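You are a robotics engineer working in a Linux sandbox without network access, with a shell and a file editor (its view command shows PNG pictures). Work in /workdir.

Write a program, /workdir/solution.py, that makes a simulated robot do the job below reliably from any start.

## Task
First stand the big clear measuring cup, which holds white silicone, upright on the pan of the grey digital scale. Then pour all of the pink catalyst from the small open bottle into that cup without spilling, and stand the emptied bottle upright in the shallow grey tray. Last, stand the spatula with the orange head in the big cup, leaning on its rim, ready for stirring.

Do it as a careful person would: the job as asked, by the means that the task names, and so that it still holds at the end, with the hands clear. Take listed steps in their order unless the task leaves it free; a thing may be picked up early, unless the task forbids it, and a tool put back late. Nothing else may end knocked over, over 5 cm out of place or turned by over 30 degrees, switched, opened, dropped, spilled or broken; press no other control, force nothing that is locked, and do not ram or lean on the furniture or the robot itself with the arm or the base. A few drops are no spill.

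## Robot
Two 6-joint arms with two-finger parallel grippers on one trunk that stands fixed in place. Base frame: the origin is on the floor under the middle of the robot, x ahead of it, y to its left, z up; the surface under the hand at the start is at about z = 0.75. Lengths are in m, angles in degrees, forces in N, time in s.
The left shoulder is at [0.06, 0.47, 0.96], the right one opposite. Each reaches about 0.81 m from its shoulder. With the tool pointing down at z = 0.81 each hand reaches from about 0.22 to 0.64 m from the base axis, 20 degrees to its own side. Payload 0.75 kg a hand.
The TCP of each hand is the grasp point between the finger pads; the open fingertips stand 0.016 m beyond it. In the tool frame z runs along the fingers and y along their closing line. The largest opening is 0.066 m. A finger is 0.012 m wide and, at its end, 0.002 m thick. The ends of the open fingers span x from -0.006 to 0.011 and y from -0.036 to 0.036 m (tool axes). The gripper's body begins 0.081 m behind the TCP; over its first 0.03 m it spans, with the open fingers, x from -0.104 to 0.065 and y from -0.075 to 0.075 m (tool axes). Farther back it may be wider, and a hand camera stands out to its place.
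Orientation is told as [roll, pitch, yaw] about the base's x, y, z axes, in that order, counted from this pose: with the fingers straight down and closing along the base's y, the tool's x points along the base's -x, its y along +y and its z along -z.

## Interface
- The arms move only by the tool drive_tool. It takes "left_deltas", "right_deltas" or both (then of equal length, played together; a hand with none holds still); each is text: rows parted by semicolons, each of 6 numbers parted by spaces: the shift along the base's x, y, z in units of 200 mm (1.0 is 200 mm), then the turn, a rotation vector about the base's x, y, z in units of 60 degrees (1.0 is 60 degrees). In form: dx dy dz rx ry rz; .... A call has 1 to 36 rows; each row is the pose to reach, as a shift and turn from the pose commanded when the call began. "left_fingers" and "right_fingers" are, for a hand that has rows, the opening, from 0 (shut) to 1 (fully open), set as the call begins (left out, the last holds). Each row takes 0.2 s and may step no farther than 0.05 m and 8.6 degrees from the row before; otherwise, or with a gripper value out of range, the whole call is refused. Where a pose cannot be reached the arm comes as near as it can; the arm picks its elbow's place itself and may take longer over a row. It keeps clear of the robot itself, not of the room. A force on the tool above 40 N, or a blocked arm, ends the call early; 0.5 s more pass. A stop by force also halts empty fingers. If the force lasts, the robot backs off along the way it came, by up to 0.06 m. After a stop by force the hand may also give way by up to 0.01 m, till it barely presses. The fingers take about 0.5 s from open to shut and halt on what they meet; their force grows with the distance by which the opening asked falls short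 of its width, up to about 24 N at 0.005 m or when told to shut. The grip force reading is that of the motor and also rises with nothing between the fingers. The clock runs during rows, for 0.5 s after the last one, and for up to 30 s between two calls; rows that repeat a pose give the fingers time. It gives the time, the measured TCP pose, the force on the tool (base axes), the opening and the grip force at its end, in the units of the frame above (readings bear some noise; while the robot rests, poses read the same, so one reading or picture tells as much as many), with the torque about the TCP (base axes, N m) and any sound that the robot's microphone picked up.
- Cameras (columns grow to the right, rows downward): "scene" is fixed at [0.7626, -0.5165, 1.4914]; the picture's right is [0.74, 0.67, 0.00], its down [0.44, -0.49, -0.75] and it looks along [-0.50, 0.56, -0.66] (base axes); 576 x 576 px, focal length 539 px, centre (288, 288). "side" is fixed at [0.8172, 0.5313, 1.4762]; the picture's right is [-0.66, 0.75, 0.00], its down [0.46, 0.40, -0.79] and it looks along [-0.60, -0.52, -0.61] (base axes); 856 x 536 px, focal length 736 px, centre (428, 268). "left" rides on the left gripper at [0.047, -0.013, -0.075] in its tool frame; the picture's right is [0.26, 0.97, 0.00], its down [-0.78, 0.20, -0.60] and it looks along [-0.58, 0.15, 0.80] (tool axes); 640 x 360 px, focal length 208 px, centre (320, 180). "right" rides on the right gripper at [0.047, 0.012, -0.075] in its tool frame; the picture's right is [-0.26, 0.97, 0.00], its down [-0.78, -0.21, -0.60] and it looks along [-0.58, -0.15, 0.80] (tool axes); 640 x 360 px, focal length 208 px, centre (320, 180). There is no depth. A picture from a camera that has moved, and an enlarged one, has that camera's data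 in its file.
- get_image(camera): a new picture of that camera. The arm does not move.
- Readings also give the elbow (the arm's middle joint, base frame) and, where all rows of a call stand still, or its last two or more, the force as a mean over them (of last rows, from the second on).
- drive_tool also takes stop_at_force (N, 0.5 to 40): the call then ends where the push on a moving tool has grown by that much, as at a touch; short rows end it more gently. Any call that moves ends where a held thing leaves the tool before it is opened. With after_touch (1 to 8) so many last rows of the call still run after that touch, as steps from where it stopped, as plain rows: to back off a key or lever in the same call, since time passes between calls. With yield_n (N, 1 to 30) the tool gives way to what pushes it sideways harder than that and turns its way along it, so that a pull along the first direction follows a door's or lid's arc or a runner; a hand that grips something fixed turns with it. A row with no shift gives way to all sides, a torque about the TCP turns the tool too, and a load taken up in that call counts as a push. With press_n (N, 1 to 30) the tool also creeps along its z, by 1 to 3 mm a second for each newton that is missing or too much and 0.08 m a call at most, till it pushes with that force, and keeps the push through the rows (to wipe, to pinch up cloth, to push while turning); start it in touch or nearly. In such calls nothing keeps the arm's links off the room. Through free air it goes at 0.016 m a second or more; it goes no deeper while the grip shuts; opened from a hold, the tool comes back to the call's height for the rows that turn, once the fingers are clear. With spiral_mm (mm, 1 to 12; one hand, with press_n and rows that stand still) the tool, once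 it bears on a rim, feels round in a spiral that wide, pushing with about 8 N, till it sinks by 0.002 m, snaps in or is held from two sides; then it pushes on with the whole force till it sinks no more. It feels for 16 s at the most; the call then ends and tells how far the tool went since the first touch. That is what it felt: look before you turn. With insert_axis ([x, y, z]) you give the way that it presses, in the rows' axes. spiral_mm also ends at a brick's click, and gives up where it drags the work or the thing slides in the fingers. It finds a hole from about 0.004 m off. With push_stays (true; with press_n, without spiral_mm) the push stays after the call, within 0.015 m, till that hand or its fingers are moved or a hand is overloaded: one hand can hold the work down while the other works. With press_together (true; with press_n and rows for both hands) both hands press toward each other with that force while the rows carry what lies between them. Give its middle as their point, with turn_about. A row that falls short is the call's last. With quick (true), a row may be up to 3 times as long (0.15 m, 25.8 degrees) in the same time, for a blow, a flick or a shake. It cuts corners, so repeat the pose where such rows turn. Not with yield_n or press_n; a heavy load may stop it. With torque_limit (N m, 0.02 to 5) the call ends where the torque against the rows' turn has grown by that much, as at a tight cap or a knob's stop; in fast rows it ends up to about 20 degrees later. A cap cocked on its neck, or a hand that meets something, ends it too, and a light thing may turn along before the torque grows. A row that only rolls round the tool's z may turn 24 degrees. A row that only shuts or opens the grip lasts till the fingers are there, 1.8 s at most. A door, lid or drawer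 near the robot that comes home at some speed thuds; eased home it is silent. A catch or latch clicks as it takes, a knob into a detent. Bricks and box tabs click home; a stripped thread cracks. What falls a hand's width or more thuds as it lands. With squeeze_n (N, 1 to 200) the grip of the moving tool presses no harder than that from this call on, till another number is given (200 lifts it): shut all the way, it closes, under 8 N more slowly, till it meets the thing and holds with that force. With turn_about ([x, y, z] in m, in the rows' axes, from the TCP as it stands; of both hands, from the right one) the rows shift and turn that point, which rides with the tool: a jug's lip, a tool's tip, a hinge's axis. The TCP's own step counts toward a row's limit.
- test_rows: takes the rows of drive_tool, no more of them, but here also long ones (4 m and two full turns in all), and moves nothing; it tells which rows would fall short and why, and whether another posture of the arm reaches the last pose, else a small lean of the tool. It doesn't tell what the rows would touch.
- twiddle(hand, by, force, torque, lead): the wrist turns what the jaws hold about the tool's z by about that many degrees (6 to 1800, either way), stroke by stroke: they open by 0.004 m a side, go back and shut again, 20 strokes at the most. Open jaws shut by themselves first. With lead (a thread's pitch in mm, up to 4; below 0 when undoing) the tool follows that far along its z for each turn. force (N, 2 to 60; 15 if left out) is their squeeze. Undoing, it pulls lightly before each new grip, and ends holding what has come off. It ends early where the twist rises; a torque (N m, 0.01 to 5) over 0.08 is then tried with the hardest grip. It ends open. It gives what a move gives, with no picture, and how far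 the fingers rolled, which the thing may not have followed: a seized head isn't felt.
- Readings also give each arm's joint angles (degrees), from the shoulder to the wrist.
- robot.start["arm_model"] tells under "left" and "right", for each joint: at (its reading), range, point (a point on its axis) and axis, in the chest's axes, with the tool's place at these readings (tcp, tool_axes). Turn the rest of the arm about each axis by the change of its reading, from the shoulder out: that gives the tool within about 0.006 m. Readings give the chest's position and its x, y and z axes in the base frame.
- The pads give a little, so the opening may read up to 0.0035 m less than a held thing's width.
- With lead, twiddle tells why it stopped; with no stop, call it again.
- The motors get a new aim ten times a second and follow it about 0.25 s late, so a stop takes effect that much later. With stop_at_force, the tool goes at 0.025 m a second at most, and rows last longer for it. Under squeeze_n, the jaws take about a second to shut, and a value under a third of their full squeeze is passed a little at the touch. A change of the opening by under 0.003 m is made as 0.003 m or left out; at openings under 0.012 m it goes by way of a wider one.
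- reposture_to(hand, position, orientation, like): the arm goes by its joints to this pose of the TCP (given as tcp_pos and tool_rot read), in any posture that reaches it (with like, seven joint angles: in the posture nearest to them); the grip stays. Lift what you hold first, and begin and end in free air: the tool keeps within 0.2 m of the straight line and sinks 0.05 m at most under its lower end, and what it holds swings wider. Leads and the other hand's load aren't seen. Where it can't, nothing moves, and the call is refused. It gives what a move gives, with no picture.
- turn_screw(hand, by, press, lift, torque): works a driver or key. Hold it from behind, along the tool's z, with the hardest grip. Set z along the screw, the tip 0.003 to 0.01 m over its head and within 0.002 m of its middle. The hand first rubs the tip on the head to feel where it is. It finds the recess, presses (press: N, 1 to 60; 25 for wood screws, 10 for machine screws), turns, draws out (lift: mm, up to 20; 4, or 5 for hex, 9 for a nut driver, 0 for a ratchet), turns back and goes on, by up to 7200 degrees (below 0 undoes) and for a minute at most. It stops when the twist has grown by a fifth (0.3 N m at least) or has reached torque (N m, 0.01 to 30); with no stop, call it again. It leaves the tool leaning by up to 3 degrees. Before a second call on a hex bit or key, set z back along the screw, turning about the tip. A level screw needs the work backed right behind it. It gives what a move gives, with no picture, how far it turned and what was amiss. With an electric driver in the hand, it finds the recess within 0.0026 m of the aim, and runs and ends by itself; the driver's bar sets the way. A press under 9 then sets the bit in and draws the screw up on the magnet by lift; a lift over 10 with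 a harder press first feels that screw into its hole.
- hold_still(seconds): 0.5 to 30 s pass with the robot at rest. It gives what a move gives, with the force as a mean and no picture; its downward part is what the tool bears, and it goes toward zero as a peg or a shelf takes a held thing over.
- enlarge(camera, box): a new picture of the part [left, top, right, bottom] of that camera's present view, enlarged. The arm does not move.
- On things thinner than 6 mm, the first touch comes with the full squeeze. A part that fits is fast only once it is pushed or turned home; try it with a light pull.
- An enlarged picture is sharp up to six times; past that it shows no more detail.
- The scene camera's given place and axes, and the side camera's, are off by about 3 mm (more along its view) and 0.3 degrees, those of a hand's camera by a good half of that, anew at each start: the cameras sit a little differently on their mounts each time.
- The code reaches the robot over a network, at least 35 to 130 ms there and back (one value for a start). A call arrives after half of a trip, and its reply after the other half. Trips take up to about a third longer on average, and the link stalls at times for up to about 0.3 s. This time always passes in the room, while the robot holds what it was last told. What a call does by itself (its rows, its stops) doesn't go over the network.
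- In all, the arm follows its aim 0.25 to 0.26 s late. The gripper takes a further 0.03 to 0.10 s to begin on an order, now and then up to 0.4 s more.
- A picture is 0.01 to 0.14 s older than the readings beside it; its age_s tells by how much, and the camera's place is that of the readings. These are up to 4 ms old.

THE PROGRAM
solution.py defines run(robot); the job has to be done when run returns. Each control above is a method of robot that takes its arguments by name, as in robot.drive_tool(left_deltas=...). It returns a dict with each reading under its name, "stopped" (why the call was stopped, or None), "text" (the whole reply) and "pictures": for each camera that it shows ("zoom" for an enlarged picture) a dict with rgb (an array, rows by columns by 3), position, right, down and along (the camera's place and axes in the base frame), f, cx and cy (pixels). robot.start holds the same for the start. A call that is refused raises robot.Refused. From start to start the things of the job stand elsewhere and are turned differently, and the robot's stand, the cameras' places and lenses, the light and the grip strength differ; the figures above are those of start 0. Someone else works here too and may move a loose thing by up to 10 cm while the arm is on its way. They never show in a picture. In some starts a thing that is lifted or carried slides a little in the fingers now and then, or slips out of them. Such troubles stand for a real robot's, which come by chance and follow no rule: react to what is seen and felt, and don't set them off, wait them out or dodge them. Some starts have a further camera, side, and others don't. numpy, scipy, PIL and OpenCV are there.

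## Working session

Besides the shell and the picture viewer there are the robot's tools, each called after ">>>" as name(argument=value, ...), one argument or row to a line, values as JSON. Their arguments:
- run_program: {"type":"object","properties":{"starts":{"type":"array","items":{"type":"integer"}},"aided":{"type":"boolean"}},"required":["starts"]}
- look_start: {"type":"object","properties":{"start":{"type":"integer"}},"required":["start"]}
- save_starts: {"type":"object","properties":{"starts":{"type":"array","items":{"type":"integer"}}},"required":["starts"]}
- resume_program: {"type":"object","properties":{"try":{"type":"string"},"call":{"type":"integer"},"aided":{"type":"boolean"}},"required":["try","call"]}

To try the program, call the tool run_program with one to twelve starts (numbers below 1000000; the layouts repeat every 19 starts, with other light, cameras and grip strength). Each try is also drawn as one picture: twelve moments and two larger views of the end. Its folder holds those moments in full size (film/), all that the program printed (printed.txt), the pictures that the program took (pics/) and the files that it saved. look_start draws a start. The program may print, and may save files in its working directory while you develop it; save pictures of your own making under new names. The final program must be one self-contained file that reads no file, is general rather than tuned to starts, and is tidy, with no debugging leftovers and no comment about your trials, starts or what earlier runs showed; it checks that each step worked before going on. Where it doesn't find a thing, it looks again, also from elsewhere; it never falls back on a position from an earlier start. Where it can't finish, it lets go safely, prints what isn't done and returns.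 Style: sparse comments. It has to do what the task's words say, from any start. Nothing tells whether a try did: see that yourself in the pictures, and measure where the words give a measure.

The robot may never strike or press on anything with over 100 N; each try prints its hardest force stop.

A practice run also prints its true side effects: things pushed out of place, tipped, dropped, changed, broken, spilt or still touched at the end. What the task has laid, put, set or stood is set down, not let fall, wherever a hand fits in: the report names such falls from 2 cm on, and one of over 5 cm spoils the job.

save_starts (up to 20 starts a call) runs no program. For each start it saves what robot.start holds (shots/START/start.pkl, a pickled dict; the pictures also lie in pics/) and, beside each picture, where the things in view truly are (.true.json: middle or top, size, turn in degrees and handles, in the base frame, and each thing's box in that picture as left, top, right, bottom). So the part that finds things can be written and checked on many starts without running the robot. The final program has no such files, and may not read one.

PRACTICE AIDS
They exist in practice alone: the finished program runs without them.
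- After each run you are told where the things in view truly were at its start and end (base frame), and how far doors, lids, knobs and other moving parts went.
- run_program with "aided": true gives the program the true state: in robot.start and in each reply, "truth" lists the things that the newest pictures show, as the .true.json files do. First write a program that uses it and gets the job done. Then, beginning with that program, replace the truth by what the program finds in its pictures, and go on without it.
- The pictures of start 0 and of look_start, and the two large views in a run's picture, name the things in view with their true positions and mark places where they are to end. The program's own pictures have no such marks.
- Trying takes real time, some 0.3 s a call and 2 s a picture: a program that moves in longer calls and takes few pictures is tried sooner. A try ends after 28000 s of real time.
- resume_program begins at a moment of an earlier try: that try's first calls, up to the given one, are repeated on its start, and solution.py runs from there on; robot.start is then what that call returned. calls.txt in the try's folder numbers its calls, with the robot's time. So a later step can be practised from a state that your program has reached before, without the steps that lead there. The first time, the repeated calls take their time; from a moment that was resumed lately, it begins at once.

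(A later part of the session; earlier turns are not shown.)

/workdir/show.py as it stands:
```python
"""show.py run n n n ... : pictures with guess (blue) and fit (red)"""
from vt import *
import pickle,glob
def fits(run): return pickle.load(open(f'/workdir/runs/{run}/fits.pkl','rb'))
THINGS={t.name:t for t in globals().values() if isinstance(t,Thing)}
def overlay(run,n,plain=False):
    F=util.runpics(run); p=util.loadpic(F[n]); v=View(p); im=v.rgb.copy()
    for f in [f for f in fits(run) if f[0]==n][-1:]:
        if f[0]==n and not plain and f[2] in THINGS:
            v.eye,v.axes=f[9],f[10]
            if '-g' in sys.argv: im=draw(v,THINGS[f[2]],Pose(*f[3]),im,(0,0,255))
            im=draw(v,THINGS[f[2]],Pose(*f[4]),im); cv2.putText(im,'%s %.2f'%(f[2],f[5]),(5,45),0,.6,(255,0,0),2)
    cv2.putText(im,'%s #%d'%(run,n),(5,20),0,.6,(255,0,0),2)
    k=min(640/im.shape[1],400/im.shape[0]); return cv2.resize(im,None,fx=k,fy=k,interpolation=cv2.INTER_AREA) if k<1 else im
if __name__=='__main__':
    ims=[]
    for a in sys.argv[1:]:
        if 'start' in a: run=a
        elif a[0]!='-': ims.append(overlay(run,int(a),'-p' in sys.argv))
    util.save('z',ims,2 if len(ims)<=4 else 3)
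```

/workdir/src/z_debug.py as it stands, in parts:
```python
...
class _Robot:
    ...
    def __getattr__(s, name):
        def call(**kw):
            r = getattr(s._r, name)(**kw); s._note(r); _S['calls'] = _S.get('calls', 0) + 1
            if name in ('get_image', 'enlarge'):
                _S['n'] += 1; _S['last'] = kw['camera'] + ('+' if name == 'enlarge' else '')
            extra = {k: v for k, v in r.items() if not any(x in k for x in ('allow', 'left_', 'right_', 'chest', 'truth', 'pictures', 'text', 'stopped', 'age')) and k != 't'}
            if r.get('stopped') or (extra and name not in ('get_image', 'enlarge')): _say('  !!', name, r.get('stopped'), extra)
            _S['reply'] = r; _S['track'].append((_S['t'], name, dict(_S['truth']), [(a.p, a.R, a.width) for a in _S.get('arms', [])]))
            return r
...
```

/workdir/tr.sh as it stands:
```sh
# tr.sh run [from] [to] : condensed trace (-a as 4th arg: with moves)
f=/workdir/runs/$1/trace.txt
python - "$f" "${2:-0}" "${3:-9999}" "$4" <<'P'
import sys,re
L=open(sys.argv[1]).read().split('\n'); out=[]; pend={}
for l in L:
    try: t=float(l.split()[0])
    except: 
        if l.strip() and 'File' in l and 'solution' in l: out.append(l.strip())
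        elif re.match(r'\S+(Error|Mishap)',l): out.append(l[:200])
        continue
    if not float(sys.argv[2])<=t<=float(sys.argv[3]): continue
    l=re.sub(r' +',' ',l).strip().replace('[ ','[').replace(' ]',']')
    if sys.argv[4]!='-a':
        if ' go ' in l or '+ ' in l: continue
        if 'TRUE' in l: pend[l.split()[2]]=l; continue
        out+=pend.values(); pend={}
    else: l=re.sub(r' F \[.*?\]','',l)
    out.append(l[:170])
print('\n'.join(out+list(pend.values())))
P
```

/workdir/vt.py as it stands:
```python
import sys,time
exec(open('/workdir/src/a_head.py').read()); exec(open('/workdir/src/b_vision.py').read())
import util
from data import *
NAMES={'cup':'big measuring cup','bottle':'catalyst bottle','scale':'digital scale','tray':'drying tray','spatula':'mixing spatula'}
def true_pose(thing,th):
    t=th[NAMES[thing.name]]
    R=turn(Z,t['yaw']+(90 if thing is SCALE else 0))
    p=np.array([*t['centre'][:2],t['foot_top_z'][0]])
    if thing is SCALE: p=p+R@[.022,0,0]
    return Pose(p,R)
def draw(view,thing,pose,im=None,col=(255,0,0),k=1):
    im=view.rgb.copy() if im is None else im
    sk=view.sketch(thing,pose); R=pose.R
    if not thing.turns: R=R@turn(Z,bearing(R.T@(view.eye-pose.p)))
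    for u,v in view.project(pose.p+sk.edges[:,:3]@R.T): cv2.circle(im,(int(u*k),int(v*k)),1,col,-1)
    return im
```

>>> run_program(
  starts=[0,2,3,5,6,7],
  aided=true,
)

```text
start 0: the program ran to its end; ended at 282 s after 196 calls; force stops 0; side effects: none; picture: runs/014_start0/film.png
truly, at the start (base frame, m): big measuring cup middle [0.358, 0.287, 0.811], turned -55.0 degrees; scale pan top [0.392, 0.1, 0.775], turned -88.0 degrees; catalyst bottle middle [0.46, -0.197, 0.804], turned -126.0 degrees; drying tray middle [0.29, -0.08, 0.761], turned -90.0 degrees; mixing spatula middle [0.366, -0.273, 0.754], turned 175.0 degrees; scale tare key middle [0.301, 0.053, 0.772], slid to -0.0 (shut 0.0, open 0.002); scale power key middle [0.301, 0.147, 0.772], slid to -0.0 (shut 0.0, open 0.002); digital scale middle [0.37, 0.1, 0.762], turned -90.0 degrees; silicone can cap middle [0.61, -0.236, 0.92], turned -82.0 degrees
truly, at the end (base frame, m): big measuring cup middle [0.411, 0.094, 0.836], turned -69.0 degrees; scale pan top [0.392, 0.1, 0.775], turned -88.0 degrees; catalyst bottle middle [0.298, -0.08, 0.808], turned -103.0 degrees; drying tray middle [0.29, -0.08, 0.761], turned -90.0 degrees; mixing spatula middle [0.433, 0.073, 0.882], turned 149.0 degrees; hot glue stick middle [0.28, -0.575, 0.755], turned -15.0 degrees; hot glue stick middle [0.27, -0.605, 0.755], turned -2.0 degrees; used stick with cured rubber on it middle [0.4, -0.6, 0.751], turned -78.0 degrees; silicone can cap middle [0.61, -0.236, 0.92], turned -82.0 degrees; small measuring cup middle [0.58, -0.425, 0.788], turned -70.0 degrees; scale power key middle [0.301, 0.147, 0.772], slid to -0.0 (shut 0.0, open 0.002); can of silicone middle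 [0.615, -0.268, 0.843], turned -82.0 degrees; glue gun trigger middle [0.31, -0.747, 0.766], turned to -0.0 degrees (shut 0.0, open 20.0)
truly, parts that move: scale tare key slides from 0 (shut) to 2 (open) mm: -0 at the start, -0 to -0 on the way, -0 at the end; scale power key slides from 0 (shut) to 2 (open) mm: -0 at the start, -0 to -0 on the way, -0 at the end; glue gun trigger turns from 0 (shut) to 20 (open) degrees: -0 at the start, -0 to -0 on the way, -0 at the end
t 282.3 real 644 pics 60 done 4 []

start 2: the program ran to its end; ended at 274 s after 196 calls; force stops 0; side effects: none; picture: runs/014_start2/film.png
truly, at the start (base frame, m): big measuring cup middle [0.363, 0.437, 0.811], turned 78.0 degrees; scale pan top [0.392, 0.15, 0.775], turned -88.0 degrees; catalyst bottle middle [0.539, -0.015, 0.804], turned -154.0 degrees; drying tray middle [0.326, -0.003, 0.761], turned 1.0 degrees; mixing spatula middle [0.414, -0.24, 0.754], turned -9.0 degrees; scale power key middle [0.301, 0.197, 0.772], slid to -0.0 (shut 0.0, open 0.002); hot glue stick middle [0.28, -0.525, 0.755], turned -15.0 degrees; hot glue stick middle [0.27, -0.555, 0.755], turned -2.0 degrees; digital scale middle [0.37, 0.15, 0.762], turned -90.0 degrees; scale tare key middle [0.301, 0.103, 0.772], slid to -0.0 (shut 0.0, open 0.002); used stick with cured rubber on it middle [0.4, -0.55, 0.751], turned -78.0 degrees
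truly, at the end (base frame, m): big measuring cup middle [0.396, 0.156, 0.836], turned 56.0 degrees; scale pan top [0.392, 0.15, 0.775], turned -88.0 degrees; catalyst bottle middle [0.327, 0.001, 0.808], turned -131.0 degrees; drying tray middle [0.327, -0.001, 0.761], turned 1.0 degrees; mixing spatula middle [0.371, 0.171, 0.882], turned -30.0 degrees; hot glue stick middle [0.28, -0.525, 0.755], turned -15.0 degrees; hot glue stick middle [0.27, -0.555, 0.755], turned -2.0 degrees; used stick with cured rubber on it middle [0.4, -0.55, 0.751], turned -78.0 degrees; scale power key middle [0.301, 0.197, 0.772], slid to -0.0 (shut 0.0, open 0.002); small measuring cup middle [0.58, -0.375, 0.788], turned -70.0 degrees; glue gun trigger middle [0.31, -0.697, 0.766], turned to -0.0 degrees (shut 0.0, open 20.0); silicone can cap middle [0.61, -0.186, 0.92], turned -82.0 degrees; digital scale middle [0.37, 0.15, 0.762], turned -90.0 degrees; cordless glue gun middle [0.303, -0.705, 0.766], turned -70.0 degrees; scale tare key middle [0.301, 0.103, 0.772], slid to -0.0 (shut 0.0, open 0.002); can of silicone middle [0.615, -0.218, 0.843], turned -82.0 degrees
truly, parts that move: scale power key slides from 0 (shut) to 2 (open) mm: -0 at the start, -0 to -0 on the way, -0 at the end; scale tare key slides from 0 (shut) to 2 (open) mm: -0 at the start, -0 to -0 on the way, -0 at the end; glue gun trigger turns from 0 (shut) to 20 (open) degrees: -0 at the start, -0 to -0 on the way, -0 at the end
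t 274.1 real 665 pics 61 done 4 []

start 3: the program ran to its end; ended at 323 s after 233 calls; force stops 1, the hardest at 45 N; side effects: none; picture: runs/014_start3/film.png
truly, at the start (base frame, m): big measuring cup middle [0.283, 0.321, 0.811], turned -17.0 degrees; scale pan top [0.342, 0.05, 0.775], turned -88.0 degrees; catalyst bottle middle [0.47, -0.04, 0.804], turned -135.0 degrees; drying tray middle [0.298, -0.126, 0.761], turned -1.0 degrees; mixing spatula middle [0.361, -0.346, 0.754], turned 65.0 degrees; scale tare key middle [0.251, 0.003, 0.772], slid to -0.0 (shut 0.0, open 0.002); digital scale middle [0.32, 0.05, 0.762], turned -90.0 degrees; scale power key middle [0.251, 0.097, 0.772], slid to -0.0 (shut 0.0, open 0.002); silicone can cap middle [0.56, -0.286, 0.92], turned -82.0 degrees
truly, at the end (base frame, m): big measuring cup middle [0.356, 0.048, 0.836], turned -25.0 degrees; scale pan top [0.342, 0.05, 0.775], turned -88.0 degrees; catalyst bottle middle [0.297, -0.132, 0.808], turned -118.0 degrees; drying tray middle [0.3, -0.124, 0.761], turned -1.0 degrees; mixing spatula middle [0.379, 0.06, 0.874], turned -151.0 degrees; silicone can cap middle [0.56, -0.286, 0.92], turned -82.0 degrees; can of silicone middle [0.565, -0.318, 0.843], turned -82.0 degrees; small measuring cup middle [0.53, -0.475, 0.788], turned -70.0 degrees; hot glue stick middle [0.23, -0.625, 0.755], turned -15.0 degrees; used stick with cured rubber on it middle [0.35, -0.65, 0.751], turned -78.0 degrees; hot glue stick middle [0.22, -0.655, 0.755], turned -2.0 degrees; microfibre cloth middle [0.515, 0.568, 0.761], its own corners [[0.439, 0.651, 0.753], [0.435, 0.641, 0.759], [0.423, 0.636, 0.762], [0.445, 0.652, 0.77]],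 27% lying open; wooden mixing stick middle [0.634, -0.485, 0.827], turned -164.0 degrees; wooden mixing stick middle [0.651, -0.448, 0.827], turned 102.0 degrees; notebook middle [0.265, 0.735, 0.756], turned 7.0 degrees
truly, parts that move: scale tare key slides from 0 (shut) to 2 (open) mm: -0 at the start, -0 to -0 on the way, -0 at the end; scale power key slides from 0 (shut) to 2 (open) mm: -0 at the start, -0 to -0 on the way, -0 at the end; degasser pump key slides from 0 (shut) to 2 (open) mm: -0 at the start, -0 to -0 on the way, -0 at the end
t 323.2 real 697 pics 74 done 4 ['223.0 MISHAP stopped in row 5 (right hand): the held thing l', '245.8 MISHAP stopped in row 2 (right hand): the force on the']

start 5: the program ran to its end; ended at 287 s after 200 calls; force stops 0; side effects: none; picture: runs/014_start5/film.png
truly, at the start (base frame, m): big measuring cup middle [0.517, 0.29, 0.811], turned -73.0 degrees; scale pan top [0.492, 0.1, 0.775], turned -88.0 degrees; catalyst bottle middle [0.593, -0.148, 0.804], turned 74.0 degrees; drying tray middle [0.363, -0.112, 0.761], turned -45.0 degrees; mixing spatula middle [0.492, -0.263, 0.754], turned -171.0 degrees; scale tare key middle [0.401, 0.053, 0.772], slid to -0.0 (shut 0.0, open 0.002); scale power key middle [0.401, 0.147, 0.772], slid to -0.0 (shut 0.0, open 0.002); digital scale middle [0.47, 0.1, 0.762], turned -90.0 degrees
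truly, at the end (base frame, m): big measuring cup middle [0.497, 0.097, 0.836], turned -91.0 degrees; scale pan top [0.492, 0.1, 0.775], turned -88.0 degrees; catalyst bottle middle [0.364, -0.109, 0.808], turned 93.0 degrees; drying tray middle [0.365, -0.11, 0.761], turned -45.0 degrees; mixing spatula middle [0.523, 0.083, 0.882], turned 153.0 degrees; hot glue stick middle [0.38, -0.575, 0.755], turned -15.0 degrees; hot glue stick middle [0.37, -0.605, 0.755], turned -2.0 degrees; used stick with cured rubber on it middle [0.5, -0.6, 0.751], turned -78.0 degrees; scale power key middle [0.401, 0.147, 0.772], slid to -0.0 (shut 0.0, open 0.002)
truly, parts that move: scale tare key slides from 0 (shut) to 2 (open) mm: -0 at the start, -0 to -0 on the way, -0 at the end; scale power key slides from 0 (shut) to 2 (open) mm: -0 at the start, -0 to -0 on the way, -0 at the end
t 286.7 real 558 pics 61 done 4 []

start 6: the program ran to its end; ended at 286 s after 231 calls; force stops 0; side effects: none; picture: runs/014_start6/film.png
truly, at the start (base frame, m): big measuring cup middle [0.443, 0.26, 0.811], turned 70.0 degrees; scale pan top [0.442, 0.1, 0.775], turned -88.0 degrees; catalyst bottle middle [0.454, -0.047, 0.804], turned -75.0 degrees; drying tray middle [0.308, -0.079, 0.761], turned 175.0 degrees; mixing spatula middle [0.416, -0.306, 0.754], turned -7.0 degrees; scale power key middle [0.351, 0.147, 0.772], slid to -0.0 (shut 0.0, open 0.002); scale tare key middle [0.351, 0.053, 0.772], slid to -0.0 (shut 0.0, open 0.002); digital scale middle [0.42, 0.1, 0.762], turned -90.0 degrees
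truly, at the end (base frame, m): big measuring cup middle [0.451, 0.1, 0.836], turned 67.0 degrees; scale pan top [0.442, 0.1, 0.775], turned -88.0 degrees; catalyst bottle middle [0.454, -0.047, 0.804], turned -75.0 degrees; drying tray middle [0.308, -0.079, 0.761], turned 175.0 degrees; mixing spatula middle [0.416, -0.306, 0.754], turned -7.0 degrees; hot glue stick middle [0.33, -0.575, 0.755], turned -15.0 degrees; hot glue stick middle [0.32, -0.605, 0.755], turned -2.0 degrees; used stick with cured rubber on it middle [0.45, -0.6, 0.751], turned -78.0 degrees; scale power key middle [0.351, 0.147, 0.772], slid to -0.0 (shut 0.0, open 0.002); silicone can cap middle [0.66, -0.236, 0.92], turned -82.0 degrees; small measuring cup middle [0.63, -0.425, 0.788], turned -70.0 degrees
truly, parts that move: scale power key slides from 0 (shut) to 2 (open) mm: -0 at the start, -0 to -0 on the way, -0 at the end; scale tare key slides from 0 (shut) to 2 (open) mm: -0 at the start, -0 to -0 on the way, -0 at the end
Not done: pour catalyst into cup, stand bottle in tray, stand spatula in cup (the bottle is not between the fingers)
t 286.5 real 437 pics 91 done 1 ['105.9 bottle is not between the fingers', '131.4 bottle is not between the fingers', '157.2 bottle is not between the fingers', '180.0 bottle is not between the fingers', '202.4 bottle is not between the fingers']

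start 7: the program ran to its end; ended at 267 s after 265 calls; force stops 0; side effects: catalyst bottle tipped; spilled 36 ml or g; catalyst bottle was dropped, not set down; something was spilt; picture: runs/014_start7/film.png
truly, at the start (base frame, m): big measuring cup middle [0.404, 0.28, 0.811], turned -14.0 degrees; scale pan top [0.392, 0.1, 0.775], turned -88.0 degrees; catalyst bottle middle [0.495, -0.13, 0.804], turned -125.0 degrees; drying tray middle [0.335, -0.109, 0.761], turned -42.0 degrees; mixing spatula middle [0.433, -0.356, 0.754], turned -115.0 degrees; scale power key middle [0.301, 0.147, 0.772], slid to -0.0 (shut 0.0, open 0.002); scale tare key middle [0.301, 0.053, 0.772], slid to -0.0 (shut 0.0, open 0.002); digital scale middle [0.37, 0.1, 0.762], turned -90.0 degrees; silicone can cap middle [0.61, -0.236, 0.92], turned -82.0 degrees
truly, at the end (base frame, m): big measuring cup middle [0.4, 0.104, 0.836], turned -17.0 degrees; scale pan top [0.392, 0.1, 0.775], turned -88.0 degrees; catalyst bottle middle [0.457, -0.093, 0.772], turned -142.0 degrees; drying tray middle [0.335, -0.109, 0.761], turned -42.0 degrees; mixing spatula middle [0.433, -0.356, 0.754], turned -115.0 degrees; hot glue stick middle [0.28, -0.575, 0.755], turned -15.0 degrees; hot glue stick middle [0.27, -0.605, 0.755], turned -2.0 degrees; used stick with cured rubber on it middle [0.4, -0.6, 0.751], turned -78.0 degrees; silicone can cap middle [0.61, -0.236, 0.92], turned -82.0 degrees; small measuring cup middle [0.58, -0.425, 0.788], turned -70.0 degrees; scale power key middle [0.301, 0.147, 0.772], slid to -0.0 (shut 0.0, open 0.002); can of silicone middle [0.615, -0.268, 0.843], turned -82.0 degrees; glue gun trigger middle [0.31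, -0.747, 0.766], turned to -0.0 degrees (shut 0.0, open 20.0)
truly, parts that move: scale power key slides from 0 (shut) to 2 (open) mm: -0 at the start, -0 to -0 on the way, -0 at the end; scale tare key slides from 0 (shut) to 2 (open) mm: -0 at the start, -0 to -0 on the way, -0 at the end; glue gun trigger turns from 0 (shut) to 20 (open) degrees: -0 at the start, -0 to -0 on the way, -0 at the end; degasser pump key slides from 0 (shut) to 2 (open) mm: -0 at the start, -0 to -0 on the way, -0 at the end; degasser door turns from 0 (shut) to 105 (open) degrees: 0 at the start, 0 to 0 on the way, 0 at the end
Not done: pour catalyst into cup, stand bottle in tray, stand spatula in cup (the bottle is not to be found)
t 266.9 real 627 pics 156 done 1 ['107.3 MISHAP stopped in row 13 (right hand): the held thing ', '132.7 bottle is not to be found', '155.2 bottle is not to be found', '177.3 bottle is not to be found', '199.7 bottle is not to be found']
```

```bash
cd /workdir; sh tr.sh 014_start7 88 110 -a | cut -c1-260 | grep -v learn; grep "!!" runs/014_start7/trace.txt | cut -c1-400; echo; sh tr.sh 014_start3 205 250 -a | cut -c1-150 | grep -v "learn\|+ "; grep "!!" runs/014_start3/trace.txt | cut -c1-400
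```

```text
89.1 go r [0.419 -0.19 1.06 36. 0.] err [6.5 -0.6 -14.1] off [0. 0. 3. 0. 0.] w 0.0659 q [38 -8 0 117 -1 19 1] #73
91.6 go r [0.419 -0.19 0.835 36. 0.] err [-6. -0.1 11.1] off [-7. 1. 17. -2. 6.] w 0.0659 q [38 17 0 135 0 -28 6] #74
92.6 go r [0.419 -0.19 0.835 36. 0.] err [-4.4 -1.7 -2.8] off [-1. 1. 6. -2. 5.] w 0.0659 q [38 20 0 135 0 -29 6] #75
92.6 fit 35 right bottle 0.69 seen 1.00 [0.504 -0.136 0.759] up [-0.2 -1.2] yaw -1
92.6 fit 35 right bottle 0.69 seen 1.00 [0.499 -0.131 0.753] up [0.1 -0.7] yaw 0
92.6 sight bottle [0.499 -0.132 0.753]
94.2 go r [0.459 -0.162 0.826 36. 0.] err [-5.5 0.3 -4.7] off [-1. 1. 6. -2. 5.] w 0.0659 q [38 26 0 124 0 -25 5] #77
95.1 go r [0.459 -0.162 0.826 36. 0.] err [-1. 1.3 -3.1] off [5. 0. 11. -3. 5.] w 0.0659 q [37 26 0 123 0 -25 5] #78
95.1 fit 36 right bottle 0.74 seen 1.00 [0.498 -0.132 0.751] up [0.5 -0.2] yaw 0
95.1 sight bottle [0.498 -0.133 0.751]
97.3 go r [0.498 -0.133 0.811 36. 0.] err [1. 0.8 -4.7] off [5. 0. 11. -3. 5.] w 0.0659 q [37 34 0 111 0 -21 5] #80
98.3 go r [0.498 -0.133 0.811 36. 0.] err [0.3 0.3 -5.9] off [4. -0. 15. -3. 6.] w 0.0659 q [37 34 0 111 0 -21 5] #81
99.2 go r [0.498 -0.133 0.811 36. 0.] err [-1.9 -0.2 -8.3] off [4. -1. 21. -3. 6.] w 0.0659 q [37 34 0 112 -1 -20 6] #82
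100.2 go r [0.498 -0.133 0.811 36. 0.] err [-0.5 -0.8 -2.7] off [6. -1. 30. -4. 6.] w 0.0659 q [37 34 0 112 -1 -20 6] #83
100.2 fit 37 right bottle 0.67 seen 1.00 [0.502 -0.13 0.754] up [-0.2 0.2] yaw 0
100.2 sight bottle [0.502 -0.13 0.754]
102.1 fingers right 0 0.0428
103.7 TRUE bottle [0.502, -0.125, 0.804] yaw -125.0 tilt 1
103.7 go r [0.498 -0.133 0.84 36. 0.] err [0.8 -1.1 -3.3] off [6. -1. 30. -4. 6.] w 0.0428 q [37 30 0 112 0 -17 6] #86
107.3 TRUE bottle [0.457, -0.093, 0.772] yaw -142.0 tilt 90
107.3 !! drive_tool stopped in row 13 (right hand): the held thing left the tool; the commanded pose is now the measured one {'heard': 'thud'}
107.3 MISHAP stopped in row 13 (right hand): the held thing left the tool; the commanded pose is now the measured one
109.0 fingers right 1 0.0659
 107.3   !! drive_tool stopped in row 13 (right hand): the held thing left the tool; the commanded pose is now the measured one {'heard': 'thud'}

205.1 go r [0.337 -0.389 1.06 90. -48.01] err [-0.5 -1.2 0.7] off [0. 0. 3. 0. 0.] w 0.04 q [16 -14 0 105 0 90 -48] #143
207.3 go r [0.337 -0.389 0.896 90. -48.01] err [5.1 1.6 4.8] off [1. 1. 2. 0. -1.] w 0.04 q [16 -4 0 127 0 57 -49] #144
207.3 fit 54 right spatula 1.94 seen 0.98 [0.365 -0.352 0.748] up [-0.2 1.4] yaw 64
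207.3 fit 54 right spatula 1.94 seen 0.98 [0.36 -0.344 0.749] up [0.2 0.1] yaw 64
207.3 sight spatula [0.36 -0.344 0.749]
209.2 go r [0.338 -0.389 0.82 90. -48.259] err [3. 6.9 6.5] off [1. 1. 2. 0. -1.] w 0.04 q [16 7 0 132 0 42 -49] #146
210.2 go r [0.338 -0.389 0.82 90. -48.259] err [-0.9 2.1 -0.5] off [-3. -6. -4. 1. -1.] w 0.04 q [16 8 0 132 0 41 -49] #147
210.2 fit 55 right spatula 1.91 seen 1.00 [0.362 -0.343 0.749] up [0.1 0.3] yaw 64
210.2 sight spatula [0.362 -0.343 0.749]
211.5 go r [0.341 -0.388 0.805 90. -48.173] err [-2.6 0.7 -0.] off [-3. -6. -4. 1. -1.] w 0.04 q [16 11 0 133 0 38 -49] #149
212.6 go r [0.341 -0.388 0.783 90. -48.173] err [-1.5 -0. -1.2] off [-3. -6. -4. 1. -1.] w 0.04 q [16 15 0 133 0 34 -49] #150
213.6 go r [0.341 -0.388 0.775 90. -48.173] err [-0.8 -0.9 -1.3] off [-3. -6. -4. 1. -1.] w 0.04 q [15 17 0 133 0 32 -49] #151
214.6 go r [0.341 -0.388 0.771 90. -48.173] err [-1.1 -1.1 -2.] off [-3. -6. -4. 1. -1.] w 0.04 q [15 18 0 133 0 31 -49] #152
215.5 go r [0.341 -0.388 0.767 90. -48.173] err [-0.8 -1.2 1.] off [-3. -6. -4. 1. -1.] w 0.0401 q [15 18 0 133 0 31 -49] #153
216.5 go r [0.341 -0.388 0.763 90. -48.173] err [-0.6 -1.3 5.1] off [-3. -6. -4. 1. -1.] w 0.0407 q [15 18 0 133 0 31 -49] #154
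217.5 go r [0.341 -0.388 0.77 90. -48.173] err [-1. -1.2 -2.1] off [-3. -6. -4. 1. -1.] w 0.0401 q [15 18 0 133 0 31 -49] #155
217.5 touch right 3.1
217.5 fit 56 right spatula 1.85 seen 1.00 [0.364 -0.343 0.748] up [0.1 0.2] yaw 65
217.5 sight spatula [0.364 -0.343 0.748]
219.4 TRUE spatula [0.359, -0.345, 0.754] yaw 64.0 tilt 0
219.4 fingers right 0 0.0133
220.9 TRUE spatula [0.351, -0.348, 0.782] yaw 64.0 tilt 1
220.9 go r [0.341 -0.388 0.81 90. -48.173] err [-10.1 -2.7 -13.2] off [-3. -6. -4. 1. -1.] w 0.0133 q [15 12 0 133 0 38 -49] #158
223.0 TRUE spatula [0.344, -0.361, 0.754] yaw 64.0 tilt 0
223.0 !! drive_tool stopped in row 5 (right hand): the held thing left the tool; the commanded pose is now the measured one {}
223.0 MISHAP stopped in row 5 (right hand): the held thing left the tool; the commanded pose is now the measured one
224.6 fingers right 0.6 0.04
225.6 go r [0.334 -0.389 0.91 93.612 -48.67] err [-4.4 -1.1 -8.2] off [-0. -6. -2. 0. 0.] w 0.04 q [15 -3 0 126 0 62 -49] #161
227.8 go r [0.334 -0.389 1.06 93.612 -48.67] err [3.5 0.5 -7.5] off [-0. -6. -2. 0. 0.] w 0.04 q [15 -10 0 104 0 92 -49] #162
229.2 go r [0.296 -0.428 1.08 90. 0.] err [3.9 7.8 0.9] off [0. 0. 3. 0. 0.] w 0.04 q [10 -21 0 108 0 94 0] #163
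230.5 fingers right 0.6 0.04
230.5 find spatula [0.341 -0.359 0.75]
235.2 go r [0.319 -0.404 1.06 90. -48.909] err [-2.2 4.2 4.6] off [0. 0. 3. 0. 0.] w 0.04 q [14 -18 0 108 0 90 -49] #169
237.3 go r [0.319 -0.404 0.896 90. -48.909] err [2.8 2.9 1.7] off [2. -4. -2. 1. -0.] w 0.04 q [14 -7 0 131 0 56 -49] #170
237.3 fit 61 right spatula 1.93 seen 1.00 [0.344 -0.359 0.749] up [0. 0.2] yaw 63
237.3 fit 61 right spatula 1.93 seen 1.00 [0.343 -0.359 0.749] up [0.1 0.2] yaw 63
237.3 sight spatula [0.343 -0.359 0.749]
239.2 go r [0.32 -0.403 0.82 90. -49.07] err [3.2 -0. 3.2] off [2. -4. -2. 1. -0.] w 0.04 q [13 5 0 136 0 39 -49] #172
239.2 fit 62 right spatula 1.90 seen 1.00 [0.345 -0.357 0.749] up [0.1 0.2] yaw 63
239.2 sight spatula [0.345 -0.357 0.749]
240.5 go r [0.323 -0.402 0.805 90. -48.953] err [3. -1. 2.7] off [2. -4. -2. 1. -0.] w 0.04 q [13 8 0 137 0 36 -49] #174
241.7 go r [0.323 -0.402 0.783 90. -48.953] err [4.4 -0.4 3.7] off [2. -4. -2. 1. -0.] w 0.04 q [13 12 0 137 0 32 -49] #175
242.6 go r [0.323 -0.402 0.775 90. -48.953] err [3.8 0.2 -0.9] off [2. -4. -5. 1. -0.] w 0.04 q [14 15 0 137 0 29 -49] #176
243.6 go r [0.323 -0.402 0.771 90. -48.953] err [2.7 -0.1 -1.1] off [2. -4. -5. 1. -0.] w 0.04 q [14 16 0 137 0 28 -49] #177
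244.6 go r [0.323 -0.402 0.767 90. -48.953] err [3.2 -0.3 2.4] off [2. -4. -5. 1. -0.] w 0.0407 q [14 16 0 137 0 28 -49] #178
245.8 !! drive_tool stopped in row 2 (right hand): the force on the tool passed its limit at 45 N (the readings are from after the stop); the commande
245.8 MISHAP stopped in row 2 (right hand): the force on the tool passed its limit at 45 N (the readings are from after the stop); the commanded pose 
247.8 !! drive_tool None {'stops so far': '1, the hardest at 45 N'}
247.8 go r [0.326 -0.402 0.91 90.846 -49.001] err [-2.7 -0.6 -8.5] off [-1. -4. -3. 0. 0.] w 0.04 q [13 -6 0 130 0 58 -49] #180
249.8 !! drive_tool None {'stops so far': '1, the hardest at 45 N'}
249.8 go r [0.326 -0.402 1.06 90.846 -49.001] err [1.7 2.6 -10.3] off [-1. -4. -3. 0. 0.] w 0.04 q [14 -14 0 108 0 88 -49] #181
 223.0   !! drive_tool stopped in row 5 (right hand): the held thing left the tool; the commanded pose is now the measured one {}
 245.8   !! drive_tool stopped in row 2 (right hand): the force on the tool passed its limit at 45 N (the readings are from after the stop); the commanded pose is now the measured one {'stops so far': '1, the hardest at 45 N'}
 247.8   !! drive_tool None {'stops so far': '1, the hardest at 45 N'}
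 249.8   !! drive_tool None {'stops so far': '1, the hardest at 45 N'}
 251.1   !! reposture_to None {'stops so far': '1, the hardest at 45 N'}
 252.6   !! drive_tool None {'stops so far': '1, the hardest at 45 N'}
 257.4   !! reposture_to None {'stops so far': '1, the hardest at 45 N'}
 259.6   !! drive_tool None {'stops so far': '1, the hardest at 45 N'}
 261.6   !! drive_tool None {'stops so far': '1, the hardest at 45 N'}
 262.8   !! drive_tool None {'stops so far': '1, the hardest at 45 N'}
 263.9   !! drive_tool None {'stops so far': '1, the hardest at 45 N'}
 265.1   !! drive_tool None {'stops so far': '1, the hardest at 45 N'}
 266.0   !! drive_tool None {'stops so far': '1, the hardest at 45 N'}
 267.0   !! drive_tool None {'stops so far': '1, the hardest at 45 N'}
 268.0   !! drive_tool None {'stops so far': '1, the hardest at 45 N'}
 268.9   !! drive_tool None {'stops so far': '1, the hardest at 45 N'}
 270.8   !! drive_tool None {'stops so far': '1, the hardest at 45 N'}
 272.4   !! drive_tool None {'stops so far': '1, the hardest at 45 N'}
 273.9   !! drive_tool None {'stops so far': '1, the hardest at 45 N'}
 276.1   !! drive_tool None {'stops so far': '1, the hardest at 45 N'}
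 281.7   !! drive_tool None {'stops so far': '1, the hardest at 45 N'}
 289.9   !! drive_tool None {'stops so far': '1, the hardest at 45 N'}
 293.5   !! drive_tool None {'stops so far': '1, the hardest at 45 N'}
 294.5   !! drive_tool None {'stops so far': '1, the hardest at 45 N'}
 296.3   !! drive_tool None {'stops so far': '1, the hardest at 45 N'}
 297.3   !! drive_tool None {'stops so far': '1, the hardest at 45 N'}
 299.7   !! drive_tool None {'stops so far': '1, the hardest at 45 N'}
 301.2   !! drive_tool None {'stops so far': '1, the hardest at 45 N'}
 302.2   !! drive_tool None {'stops so far': '1, the hardest at 45 N'}
 303.2   !! drive_tool None {'stops so far': '1, the hardest at 45 N'}
 304.1   !! drive_tool None {'stops so far': '1, the hardest at 45 N'}
 305.1   !! drive_tool None {'stops so far': '1, the hardest at 45 N'}
 306.1   !! drive_tool None {'stops so far': '1, the hardest at 45 N'}
 307.1   !! drive_tool None {'stops so far': '1, the hardest at 45 N'}
 308.0   !! drive_tool None {'stops so far': '1, the hardest at 45 N'}
 309.0   !! drive_tool None {'stops so far': '1, the hardest at 45 N'}
 310.6   !! drive_tool None {'stops so far': '1, the hardest at 45 N'}
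 312.1   !! drive_tool None {'stops so far': '1, the hardest at 45 N'}
 313.5   !! drive_tool None {'stops so far': '1, the hardest at 45 N'}
 315.1   !! drive_tool None {'stops so far': '1, the hardest at 45 N'}
 317.2   !! drive_tool None {'stops so far': '1, the hardest at 45 N'}
 318.8   !! drive_tool None {'stops so far': '1, the hardest at 45 N'}
 320.2   !! drive_tool None {'stops so far': '1, the hardest at 45 N'}
 323.2   !! reposture_to None {'stops so far': '1, the hardest at 45 N'}
```

View /workdir/runs/014_start0/film.png

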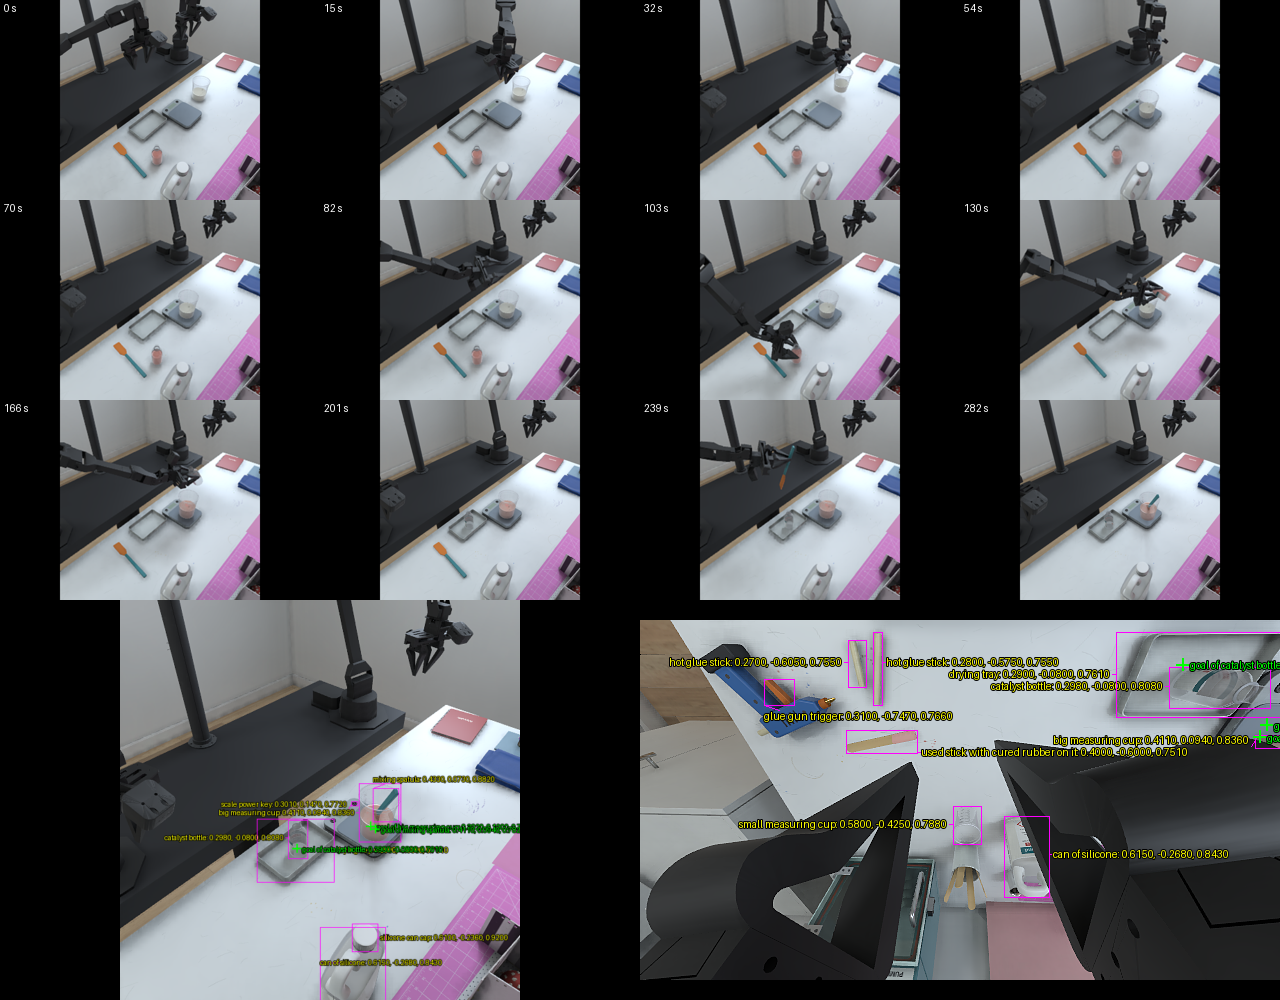

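```bash
cd /workdir; sed -i "s/('allow', 'left_'/('allow', 'stops so', 'left_'/" src/z_debug.py; for s in 0 2 3 5 7; do echo "== $s"; grep -A4 "fingers right 0 0.04" runs/014_start$s/trace.txt | head -5 | sed 's/  */ /g' | cut -c1-175; done; sh tr.sh 014_start6 90 135 | cut -c1-130; grep -n "" runs/014_start7/calls.txt | sed -n 83,88p | cut -c1-200
```

```text
== 0
 101.9 fingers right 0 0.043
 103.4 TRUE bottle [0.46, -0.2, 0.817] yaw -127.0 tilt 1
 103.4 go r [ 0.462 -0.198 0.837 36. 0. ] err [ 0.8 -1.3 -17. ] off [ 8. -5. 4. 0. 2.] F [9.0, 4.2, -12.9] w 0.043 q [ 33 25 0 126 -1 -22 3] #82
 104.6 TRUE bottle [0.461, -0.198, 0.834] yaw -127.0 tilt 1
 104.6 go r [ 0.462 -0.198 0.837 36. 0. ] err [ 1.9 1.1 -0.2] off [ 7. -4. 21. -1. 2.] F [10.4, 4.8, -12.6] w 0.043 q [ 33 22 0 126 0 -22 2] #83
== 2
 98.2 fingers right 0 0.0427
 99.5 TRUE bottle [0.535, -0.017, 0.805] yaw -153.0 tilt 2
 99.5 go r [ 0.541 -0.014 0.841 36. 0. ] err [ -3.8 -2.8 -29.7] off [-0. 6. 5. -1. 1.] F [2.1, 0.0, -9.2] w 0.0427 q [44 48 0 79 -6 1 7] #82
 101.1 TRUE bottle [0.539, -0.013, 0.833] yaw -153.0 tilt 0
 101.1 go r [ 0.541 -0.014 0.841 36. 0. ] err [ 0.3 1.1 -1.3] off [ 4. 9. 34. -4. 0.] F [2.9, 2.4, -9.0] w 0.0427 q [44 46 0 79 -3 1 3] #83
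== 3
 104.8 fingers right 0 0.0421
 106.2 TRUE bottle [0.469, -0.043, 0.811] yaw -135.0 tilt 1
 106.2 go r [ 0.472 -0.034 0.838 36. 0. ] err [ -0.7 -1.9 -23.2] off [ 3. 2. 1. 1. -0.] F [11.0, 11.6, -12.5] w 0.0421 q [47 39 0 97 1 -7 -1] #85
 107.6 TRUE bottle [0.47, -0.04, 0.833] yaw -134.0 tilt 1
 107.6 go r [ 0.472 -0.034 0.838 36. 0. ] err [ 0.4 0.9 -1.3] off [ 4. 4. 25. -1. -0.] F [10.8, 13.5, -10.1] w 0.0421 q [47 37 0 98 -2 -7 1] #86
== 5
 104.8 fingers right 0 0.0426
 106.2 TRUE bottle [0.59, -0.15, 0.804] yaw 75.0 tilt 2
 106.2 go r [ 0.594 -0.15 0.841 36. 0. ] err [ -2.8 -0.8 -29.7] off [ 2. 12. 3. -2. 1.] F [6.7, 5.9, -11.9] w 0.0426 q [32 43 0 91 0 -6 1] #86
 107.5 TRUE bottle [0.594, -0.147, 0.836] yaw 75.0 tilt 1
 107.5 go r [ 0.594 -0.15 0.841 36. 0. ] err [2. 2.2 2.2] off [ 5. 13. 33. -4. 1.] F [16.7, 12.5, -10.5] w 0.0426 q [32 40 0 91 -2 -6 2] #87
== 7
 102.1 fingers right 0 0.0428
 103.7 TRUE bottle [0.502, -0.125, 0.804] yaw -125.0 tilt 1
 103.7 go r [ 0.498 -0.133 0.84 36. 0. ] err [ 0.8 -1.1 -3.3] off [ 6. -1. 30. -4. 6.] F [9.7, 6.3, -10.8] w 0.0428 q [ 37 30 0 112 0 -17 6] #86
 107.3 TRUE bottle [0.457, -0.093, 0.772] yaw -142.0 tilt 90
 107.3 !! drive_tool stopped in row 13 (right hand): the held thing left the tool; the commanded pose is now the measured one {'heard': 'thud'}
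90.6 fingers right 1 0.066
90.6 find bottle [0.449 -0.045 0.75]
100.8 fit 40 right bottle 0.62 seen 1.00 [0.453 -0.048 0.757] up [-1.2 0.1] yaw -0
100.8 learn right [-0.4 -0.3 -0.3 2.2 2.1 -3.2] [1.3 -1.1 1.2 2.6 1.2 -0.1]
100.8 fit 40 right bottle 0.62 seen 1.00 [0.451 -0.047 0.753] up [-0.8 0.3] yaw 0
100.8 sight bottle [0.45 -0.047 0.753]
103.6 fit 41 right bottle 0.64 seen 1.00 [0.449 -0.048 0.753] up [-0.2 0.8] yaw 0
103.6 sight bottle [0.448 -0.047 0.753]
105.9 fit 42 right bottle 0.55 seen 0.98 [0.45 -0.047 0.753] up [-0.1 0.7] yaw 0
105.9 sight bottle None
105.9 MISHAP the bottle is not between the fingers
114.5 fingers right 1 0.066
115.9 fingers right 1 0.066
115.9 find bottle [0.449 -0.046 0.75]
123.1 fit 47 right bottle 0.69 seen 1.00 [0.451 -0.047 0.753] up [-1. 0.5] yaw 0
123.1 learn right [-0.4 -0.2 -0.4 2. 2.2 -2.8] [1.4 -1.1 1.1 3. 1.3 -0.]
123.1 fit 47 right bottle 0.69 seen 1.00 [0.45 -0.047 0.752] up [-0.8 0.5] yaw 0
123.1 sight bottle [0.449 -0.046 0.752]
127.9 fit 48 right bottle 0.65 seen 1.00 [0.449 -0.047 0.752] up [-0.5 0.7] yaw 0
127.9 sight bottle [0.449 -0.046 0.752]
131.4 fit 49 right bottle 0.57 seen 0.97 [0.45 -0.047 0.752] up [-0.2 0.7] yaw 0
131.4 sight bottle None
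131.4 MISHAP the bottle is not between the fingers
83:83 100.2 s drive_tool
84:84 100.2 s get_image
85:85 102.1 s drive_tool
86:86 103.7 s drive_tool
87:87 107.3 s drive_tool
88:88 109.0 s drive_tool
```

```bash
cd /workdir; python show.py 014_start7 36 37 014_start6 35 36 -g 2>&1 | tail -1; ls runs/014_start7/pics | head -80 | tail -8
```

```text
083_zoom.json
083_zoom.png
084_zoom.json
084_zoom.png
090_right.json
090_right.png
094_right.json
094_right.png
```

View /workdir/my/z.png

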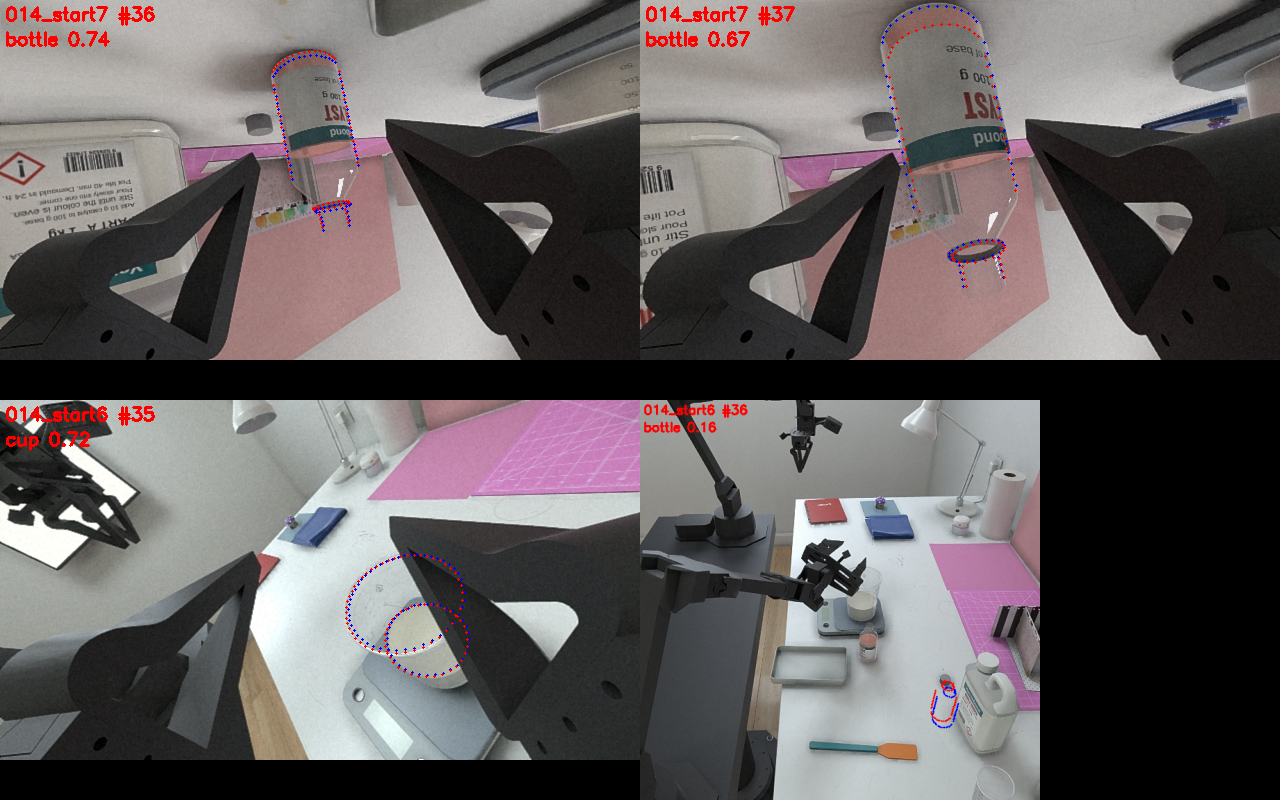

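```bash
cd /workdir; cat > solution.py <<'E'
import numpy as np
def run(robot):
    def show(tag,r):
        b=[(t['centre'],t['tilt']) for t in r.get('truth',[]) if t['name']=='catalyst bottle']
        print(tag,r['t'],r['right_tcp_pos'],r['right_tool_rot'],'w',r['right_gripper_width'],'ff',r['right_finger_force'],b,r['stopped'],r.get('heard'))
    show('s',robot.start)
    robot.get_image(camera='right')
    sh=np.linspace(0,1,5)[1:]; sh=sh**2*(3-2*sh)
    r=robot.drive_tool(right_deltas='; '.join('0 0 %f 0 0 0'%(k*0.029/0.2) for k in sh)); show('up',r)
    robot.get_image(camera='right')
    for k in range(7):
        r=robot.drive_tool(right_deltas='0 0 0.03 0 0 0; 0 0 0.06 0 0 0; 0 0 0.08 0 0 0'); show('up%d'%k,r)
        if k in (0,2,4,6): robot.get_image(camera='right')
E
```

```text
(no output)
```

>>> resume_program(
  try="014_start7",
  call=85,
  aided=true,
)

```text
start 7: the program ran to its end; ended at 112 s after 14 calls; force stops 0; side effects: catalyst bottle is still touched; picture: runs/015_start7/film.png
truly, at the start (base frame, m): big measuring cup middle [0.404, 0.28, 0.811], turned -14.0 degrees; scale pan top [0.392, 0.1, 0.775], turned -88.0 degrees; catalyst bottle middle [0.495, -0.13, 0.804], turned -125.0 degrees; drying tray middle [0.335, -0.109, 0.761], turned -42.0 degrees; mixing spatula middle [0.433, -0.356, 0.754], turned -115.0 degrees; scale power key middle [0.301, 0.147, 0.772], slid to -0.0 (shut 0.0, open 0.002); scale tare key middle [0.301, 0.053, 0.772], slid to -0.0 (shut 0.0, open 0.002); digital scale middle [0.37, 0.1, 0.762], turned -90.0 degrees; silicone can cap middle [0.61, -0.236, 0.92], turned -82.0 degrees
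truly, at the end (base frame, m): big measuring cup middle [0.4, 0.104, 0.836], turned -17.0 degrees; scale pan top [0.392, 0.1, 0.775], turned -88.0 degrees; catalyst bottle middle [0.507, -0.125, 0.913], turned -125.0 degrees; drying tray middle [0.335, -0.109, 0.761], turned -42.0 degrees; mixing spatula middle [0.433, -0.356, 0.754], turned -115.0 degrees; silicone can cap middle [0.61, -0.236, 0.92], turned -82.0 degrees; catalyst bottle cap middle [0.58, -0.14, 0.757], turned -90.0 degrees; can of silicone middle [0.615, -0.268, 0.843], turned -82.0 degrees; digital scale middle [0.37, 0.1, 0.762], turned -90.0 degrees; scale tare key middle [0.301, 0.053, 0.772], slid to -0.0 (shut 0.0, open 0.002); small measuring cup middle [0.58, -0.425, 0.788], turned -70.0 degrees; wooden mixing stick middle [0.701, -0.399, 0.827], turned 102.0 degrees; card mould box middle [0.821, -0.058, 0.829], turned -92.0 degrees; wooden mixing stick middle [0.684, -0.435, 0.827], turned -164.0 degrees; scale power key middle [0.301, 0.147, 0.772], slid to -0.0 (shut 0.0, open 0.002); small steel pot middle [0.814, -0.277, 0.782], turned -90.0 degrees
truly, parts that move: scale power key slides from 0 (shut) to 2 (open) mm: -0 at the start, -0 to -0 on the way, -0 at the end; scale tare key slides from 0 (shut) to 2 (open) mm: -0 at the start, -0 to -0 on the way, -0 at the end; glue gun trigger turns from 0 (shut) to 20 (open) degrees: -0 at the start, -0 to -0 on the way, -0 at the end
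s 102.1 [0.4993, -0.1377, 0.8171] [8.6, -55.1, 26.7] w 0.0428 ff 25.2 [([0.496, -0.131, 0.804], 0)] None None
up 103.7 [0.4998, -0.1374, 0.8439] [8.6, -55.0, 26.6] w 0.0428 ff 24.9 [([0.504, -0.124, 0.804], 1)] None None
up0 104.9 [0.4987, -0.1374, 0.8593] [8.5, -54.8, 26.6] w 0.0428 ff 25.1 [([0.503, -0.125, 0.82], 1)] None None
up1 106.1 [0.4978, -0.1376, 0.8734] [8.3, -54.4, 26.9] w 0.0428 ff 24.9 [([0.502, -0.126, 0.834], 1)] None None
up2 107.2 [0.499, -0.1364, 0.8893] [8.4, -54.4, 26.9] w 0.0428 ff 24.8 [([0.504, -0.125, 0.85], 1)] None None
up3 108.5 [0.4991, -0.1365, 0.9042] [8.4, -54.4, 27.0] w 0.0428 ff 24.9 [([0.504, -0.125, 0.865], 1)] None None
up4 109.7 [0.5003, -0.1362, 0.9216] [8.5, -54.4, 26.8] w 0.0428 ff 24.9 [([0.506, -0.126, 0.882], 1)] None None
up5 110.9 [0.5019, -0.138, 0.9359] [8.4, -54.3, 26.6] w 0.0428 ff 24.7 [([0.507, -0.126, 0.897], 1)] None None
up6 112.1 [0.5015, -0.1355, 0.9518] [8.4, -54.4, 26.8] w 0.0428 ff 25.4 [([0.507, -0.125, 0.913], 1)] None None
```

```bash
cd /workdir; python - <<'E'
import glob,cv2,numpy as np
F=sorted(glob.glob('runs/015_start7/pics/*_right.png')); print(F)
ims=[cv2.imread(f) for f in F][-6:]
ims=ims[:2]+ims[-1:]
side=[cv2.imread(f) for f in sorted(glob.glob('runs/015_start7/film/*.png'))]
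print(len(side),side[0].shape)
cv2.imwrite('my/z.png',np.hstack(ims))
E
```

```text
['runs/015_start7/pics/104_right.png', 'runs/015_start7/pics/106_right.png', 'runs/015_start7/pics/109_right.png', 'runs/015_start7/pics/112_right.png', 'runs/015_start7/pics/115_right.png', 'runs/015_start7/pics/119_right.png']
12 (400, 640, 3)
```

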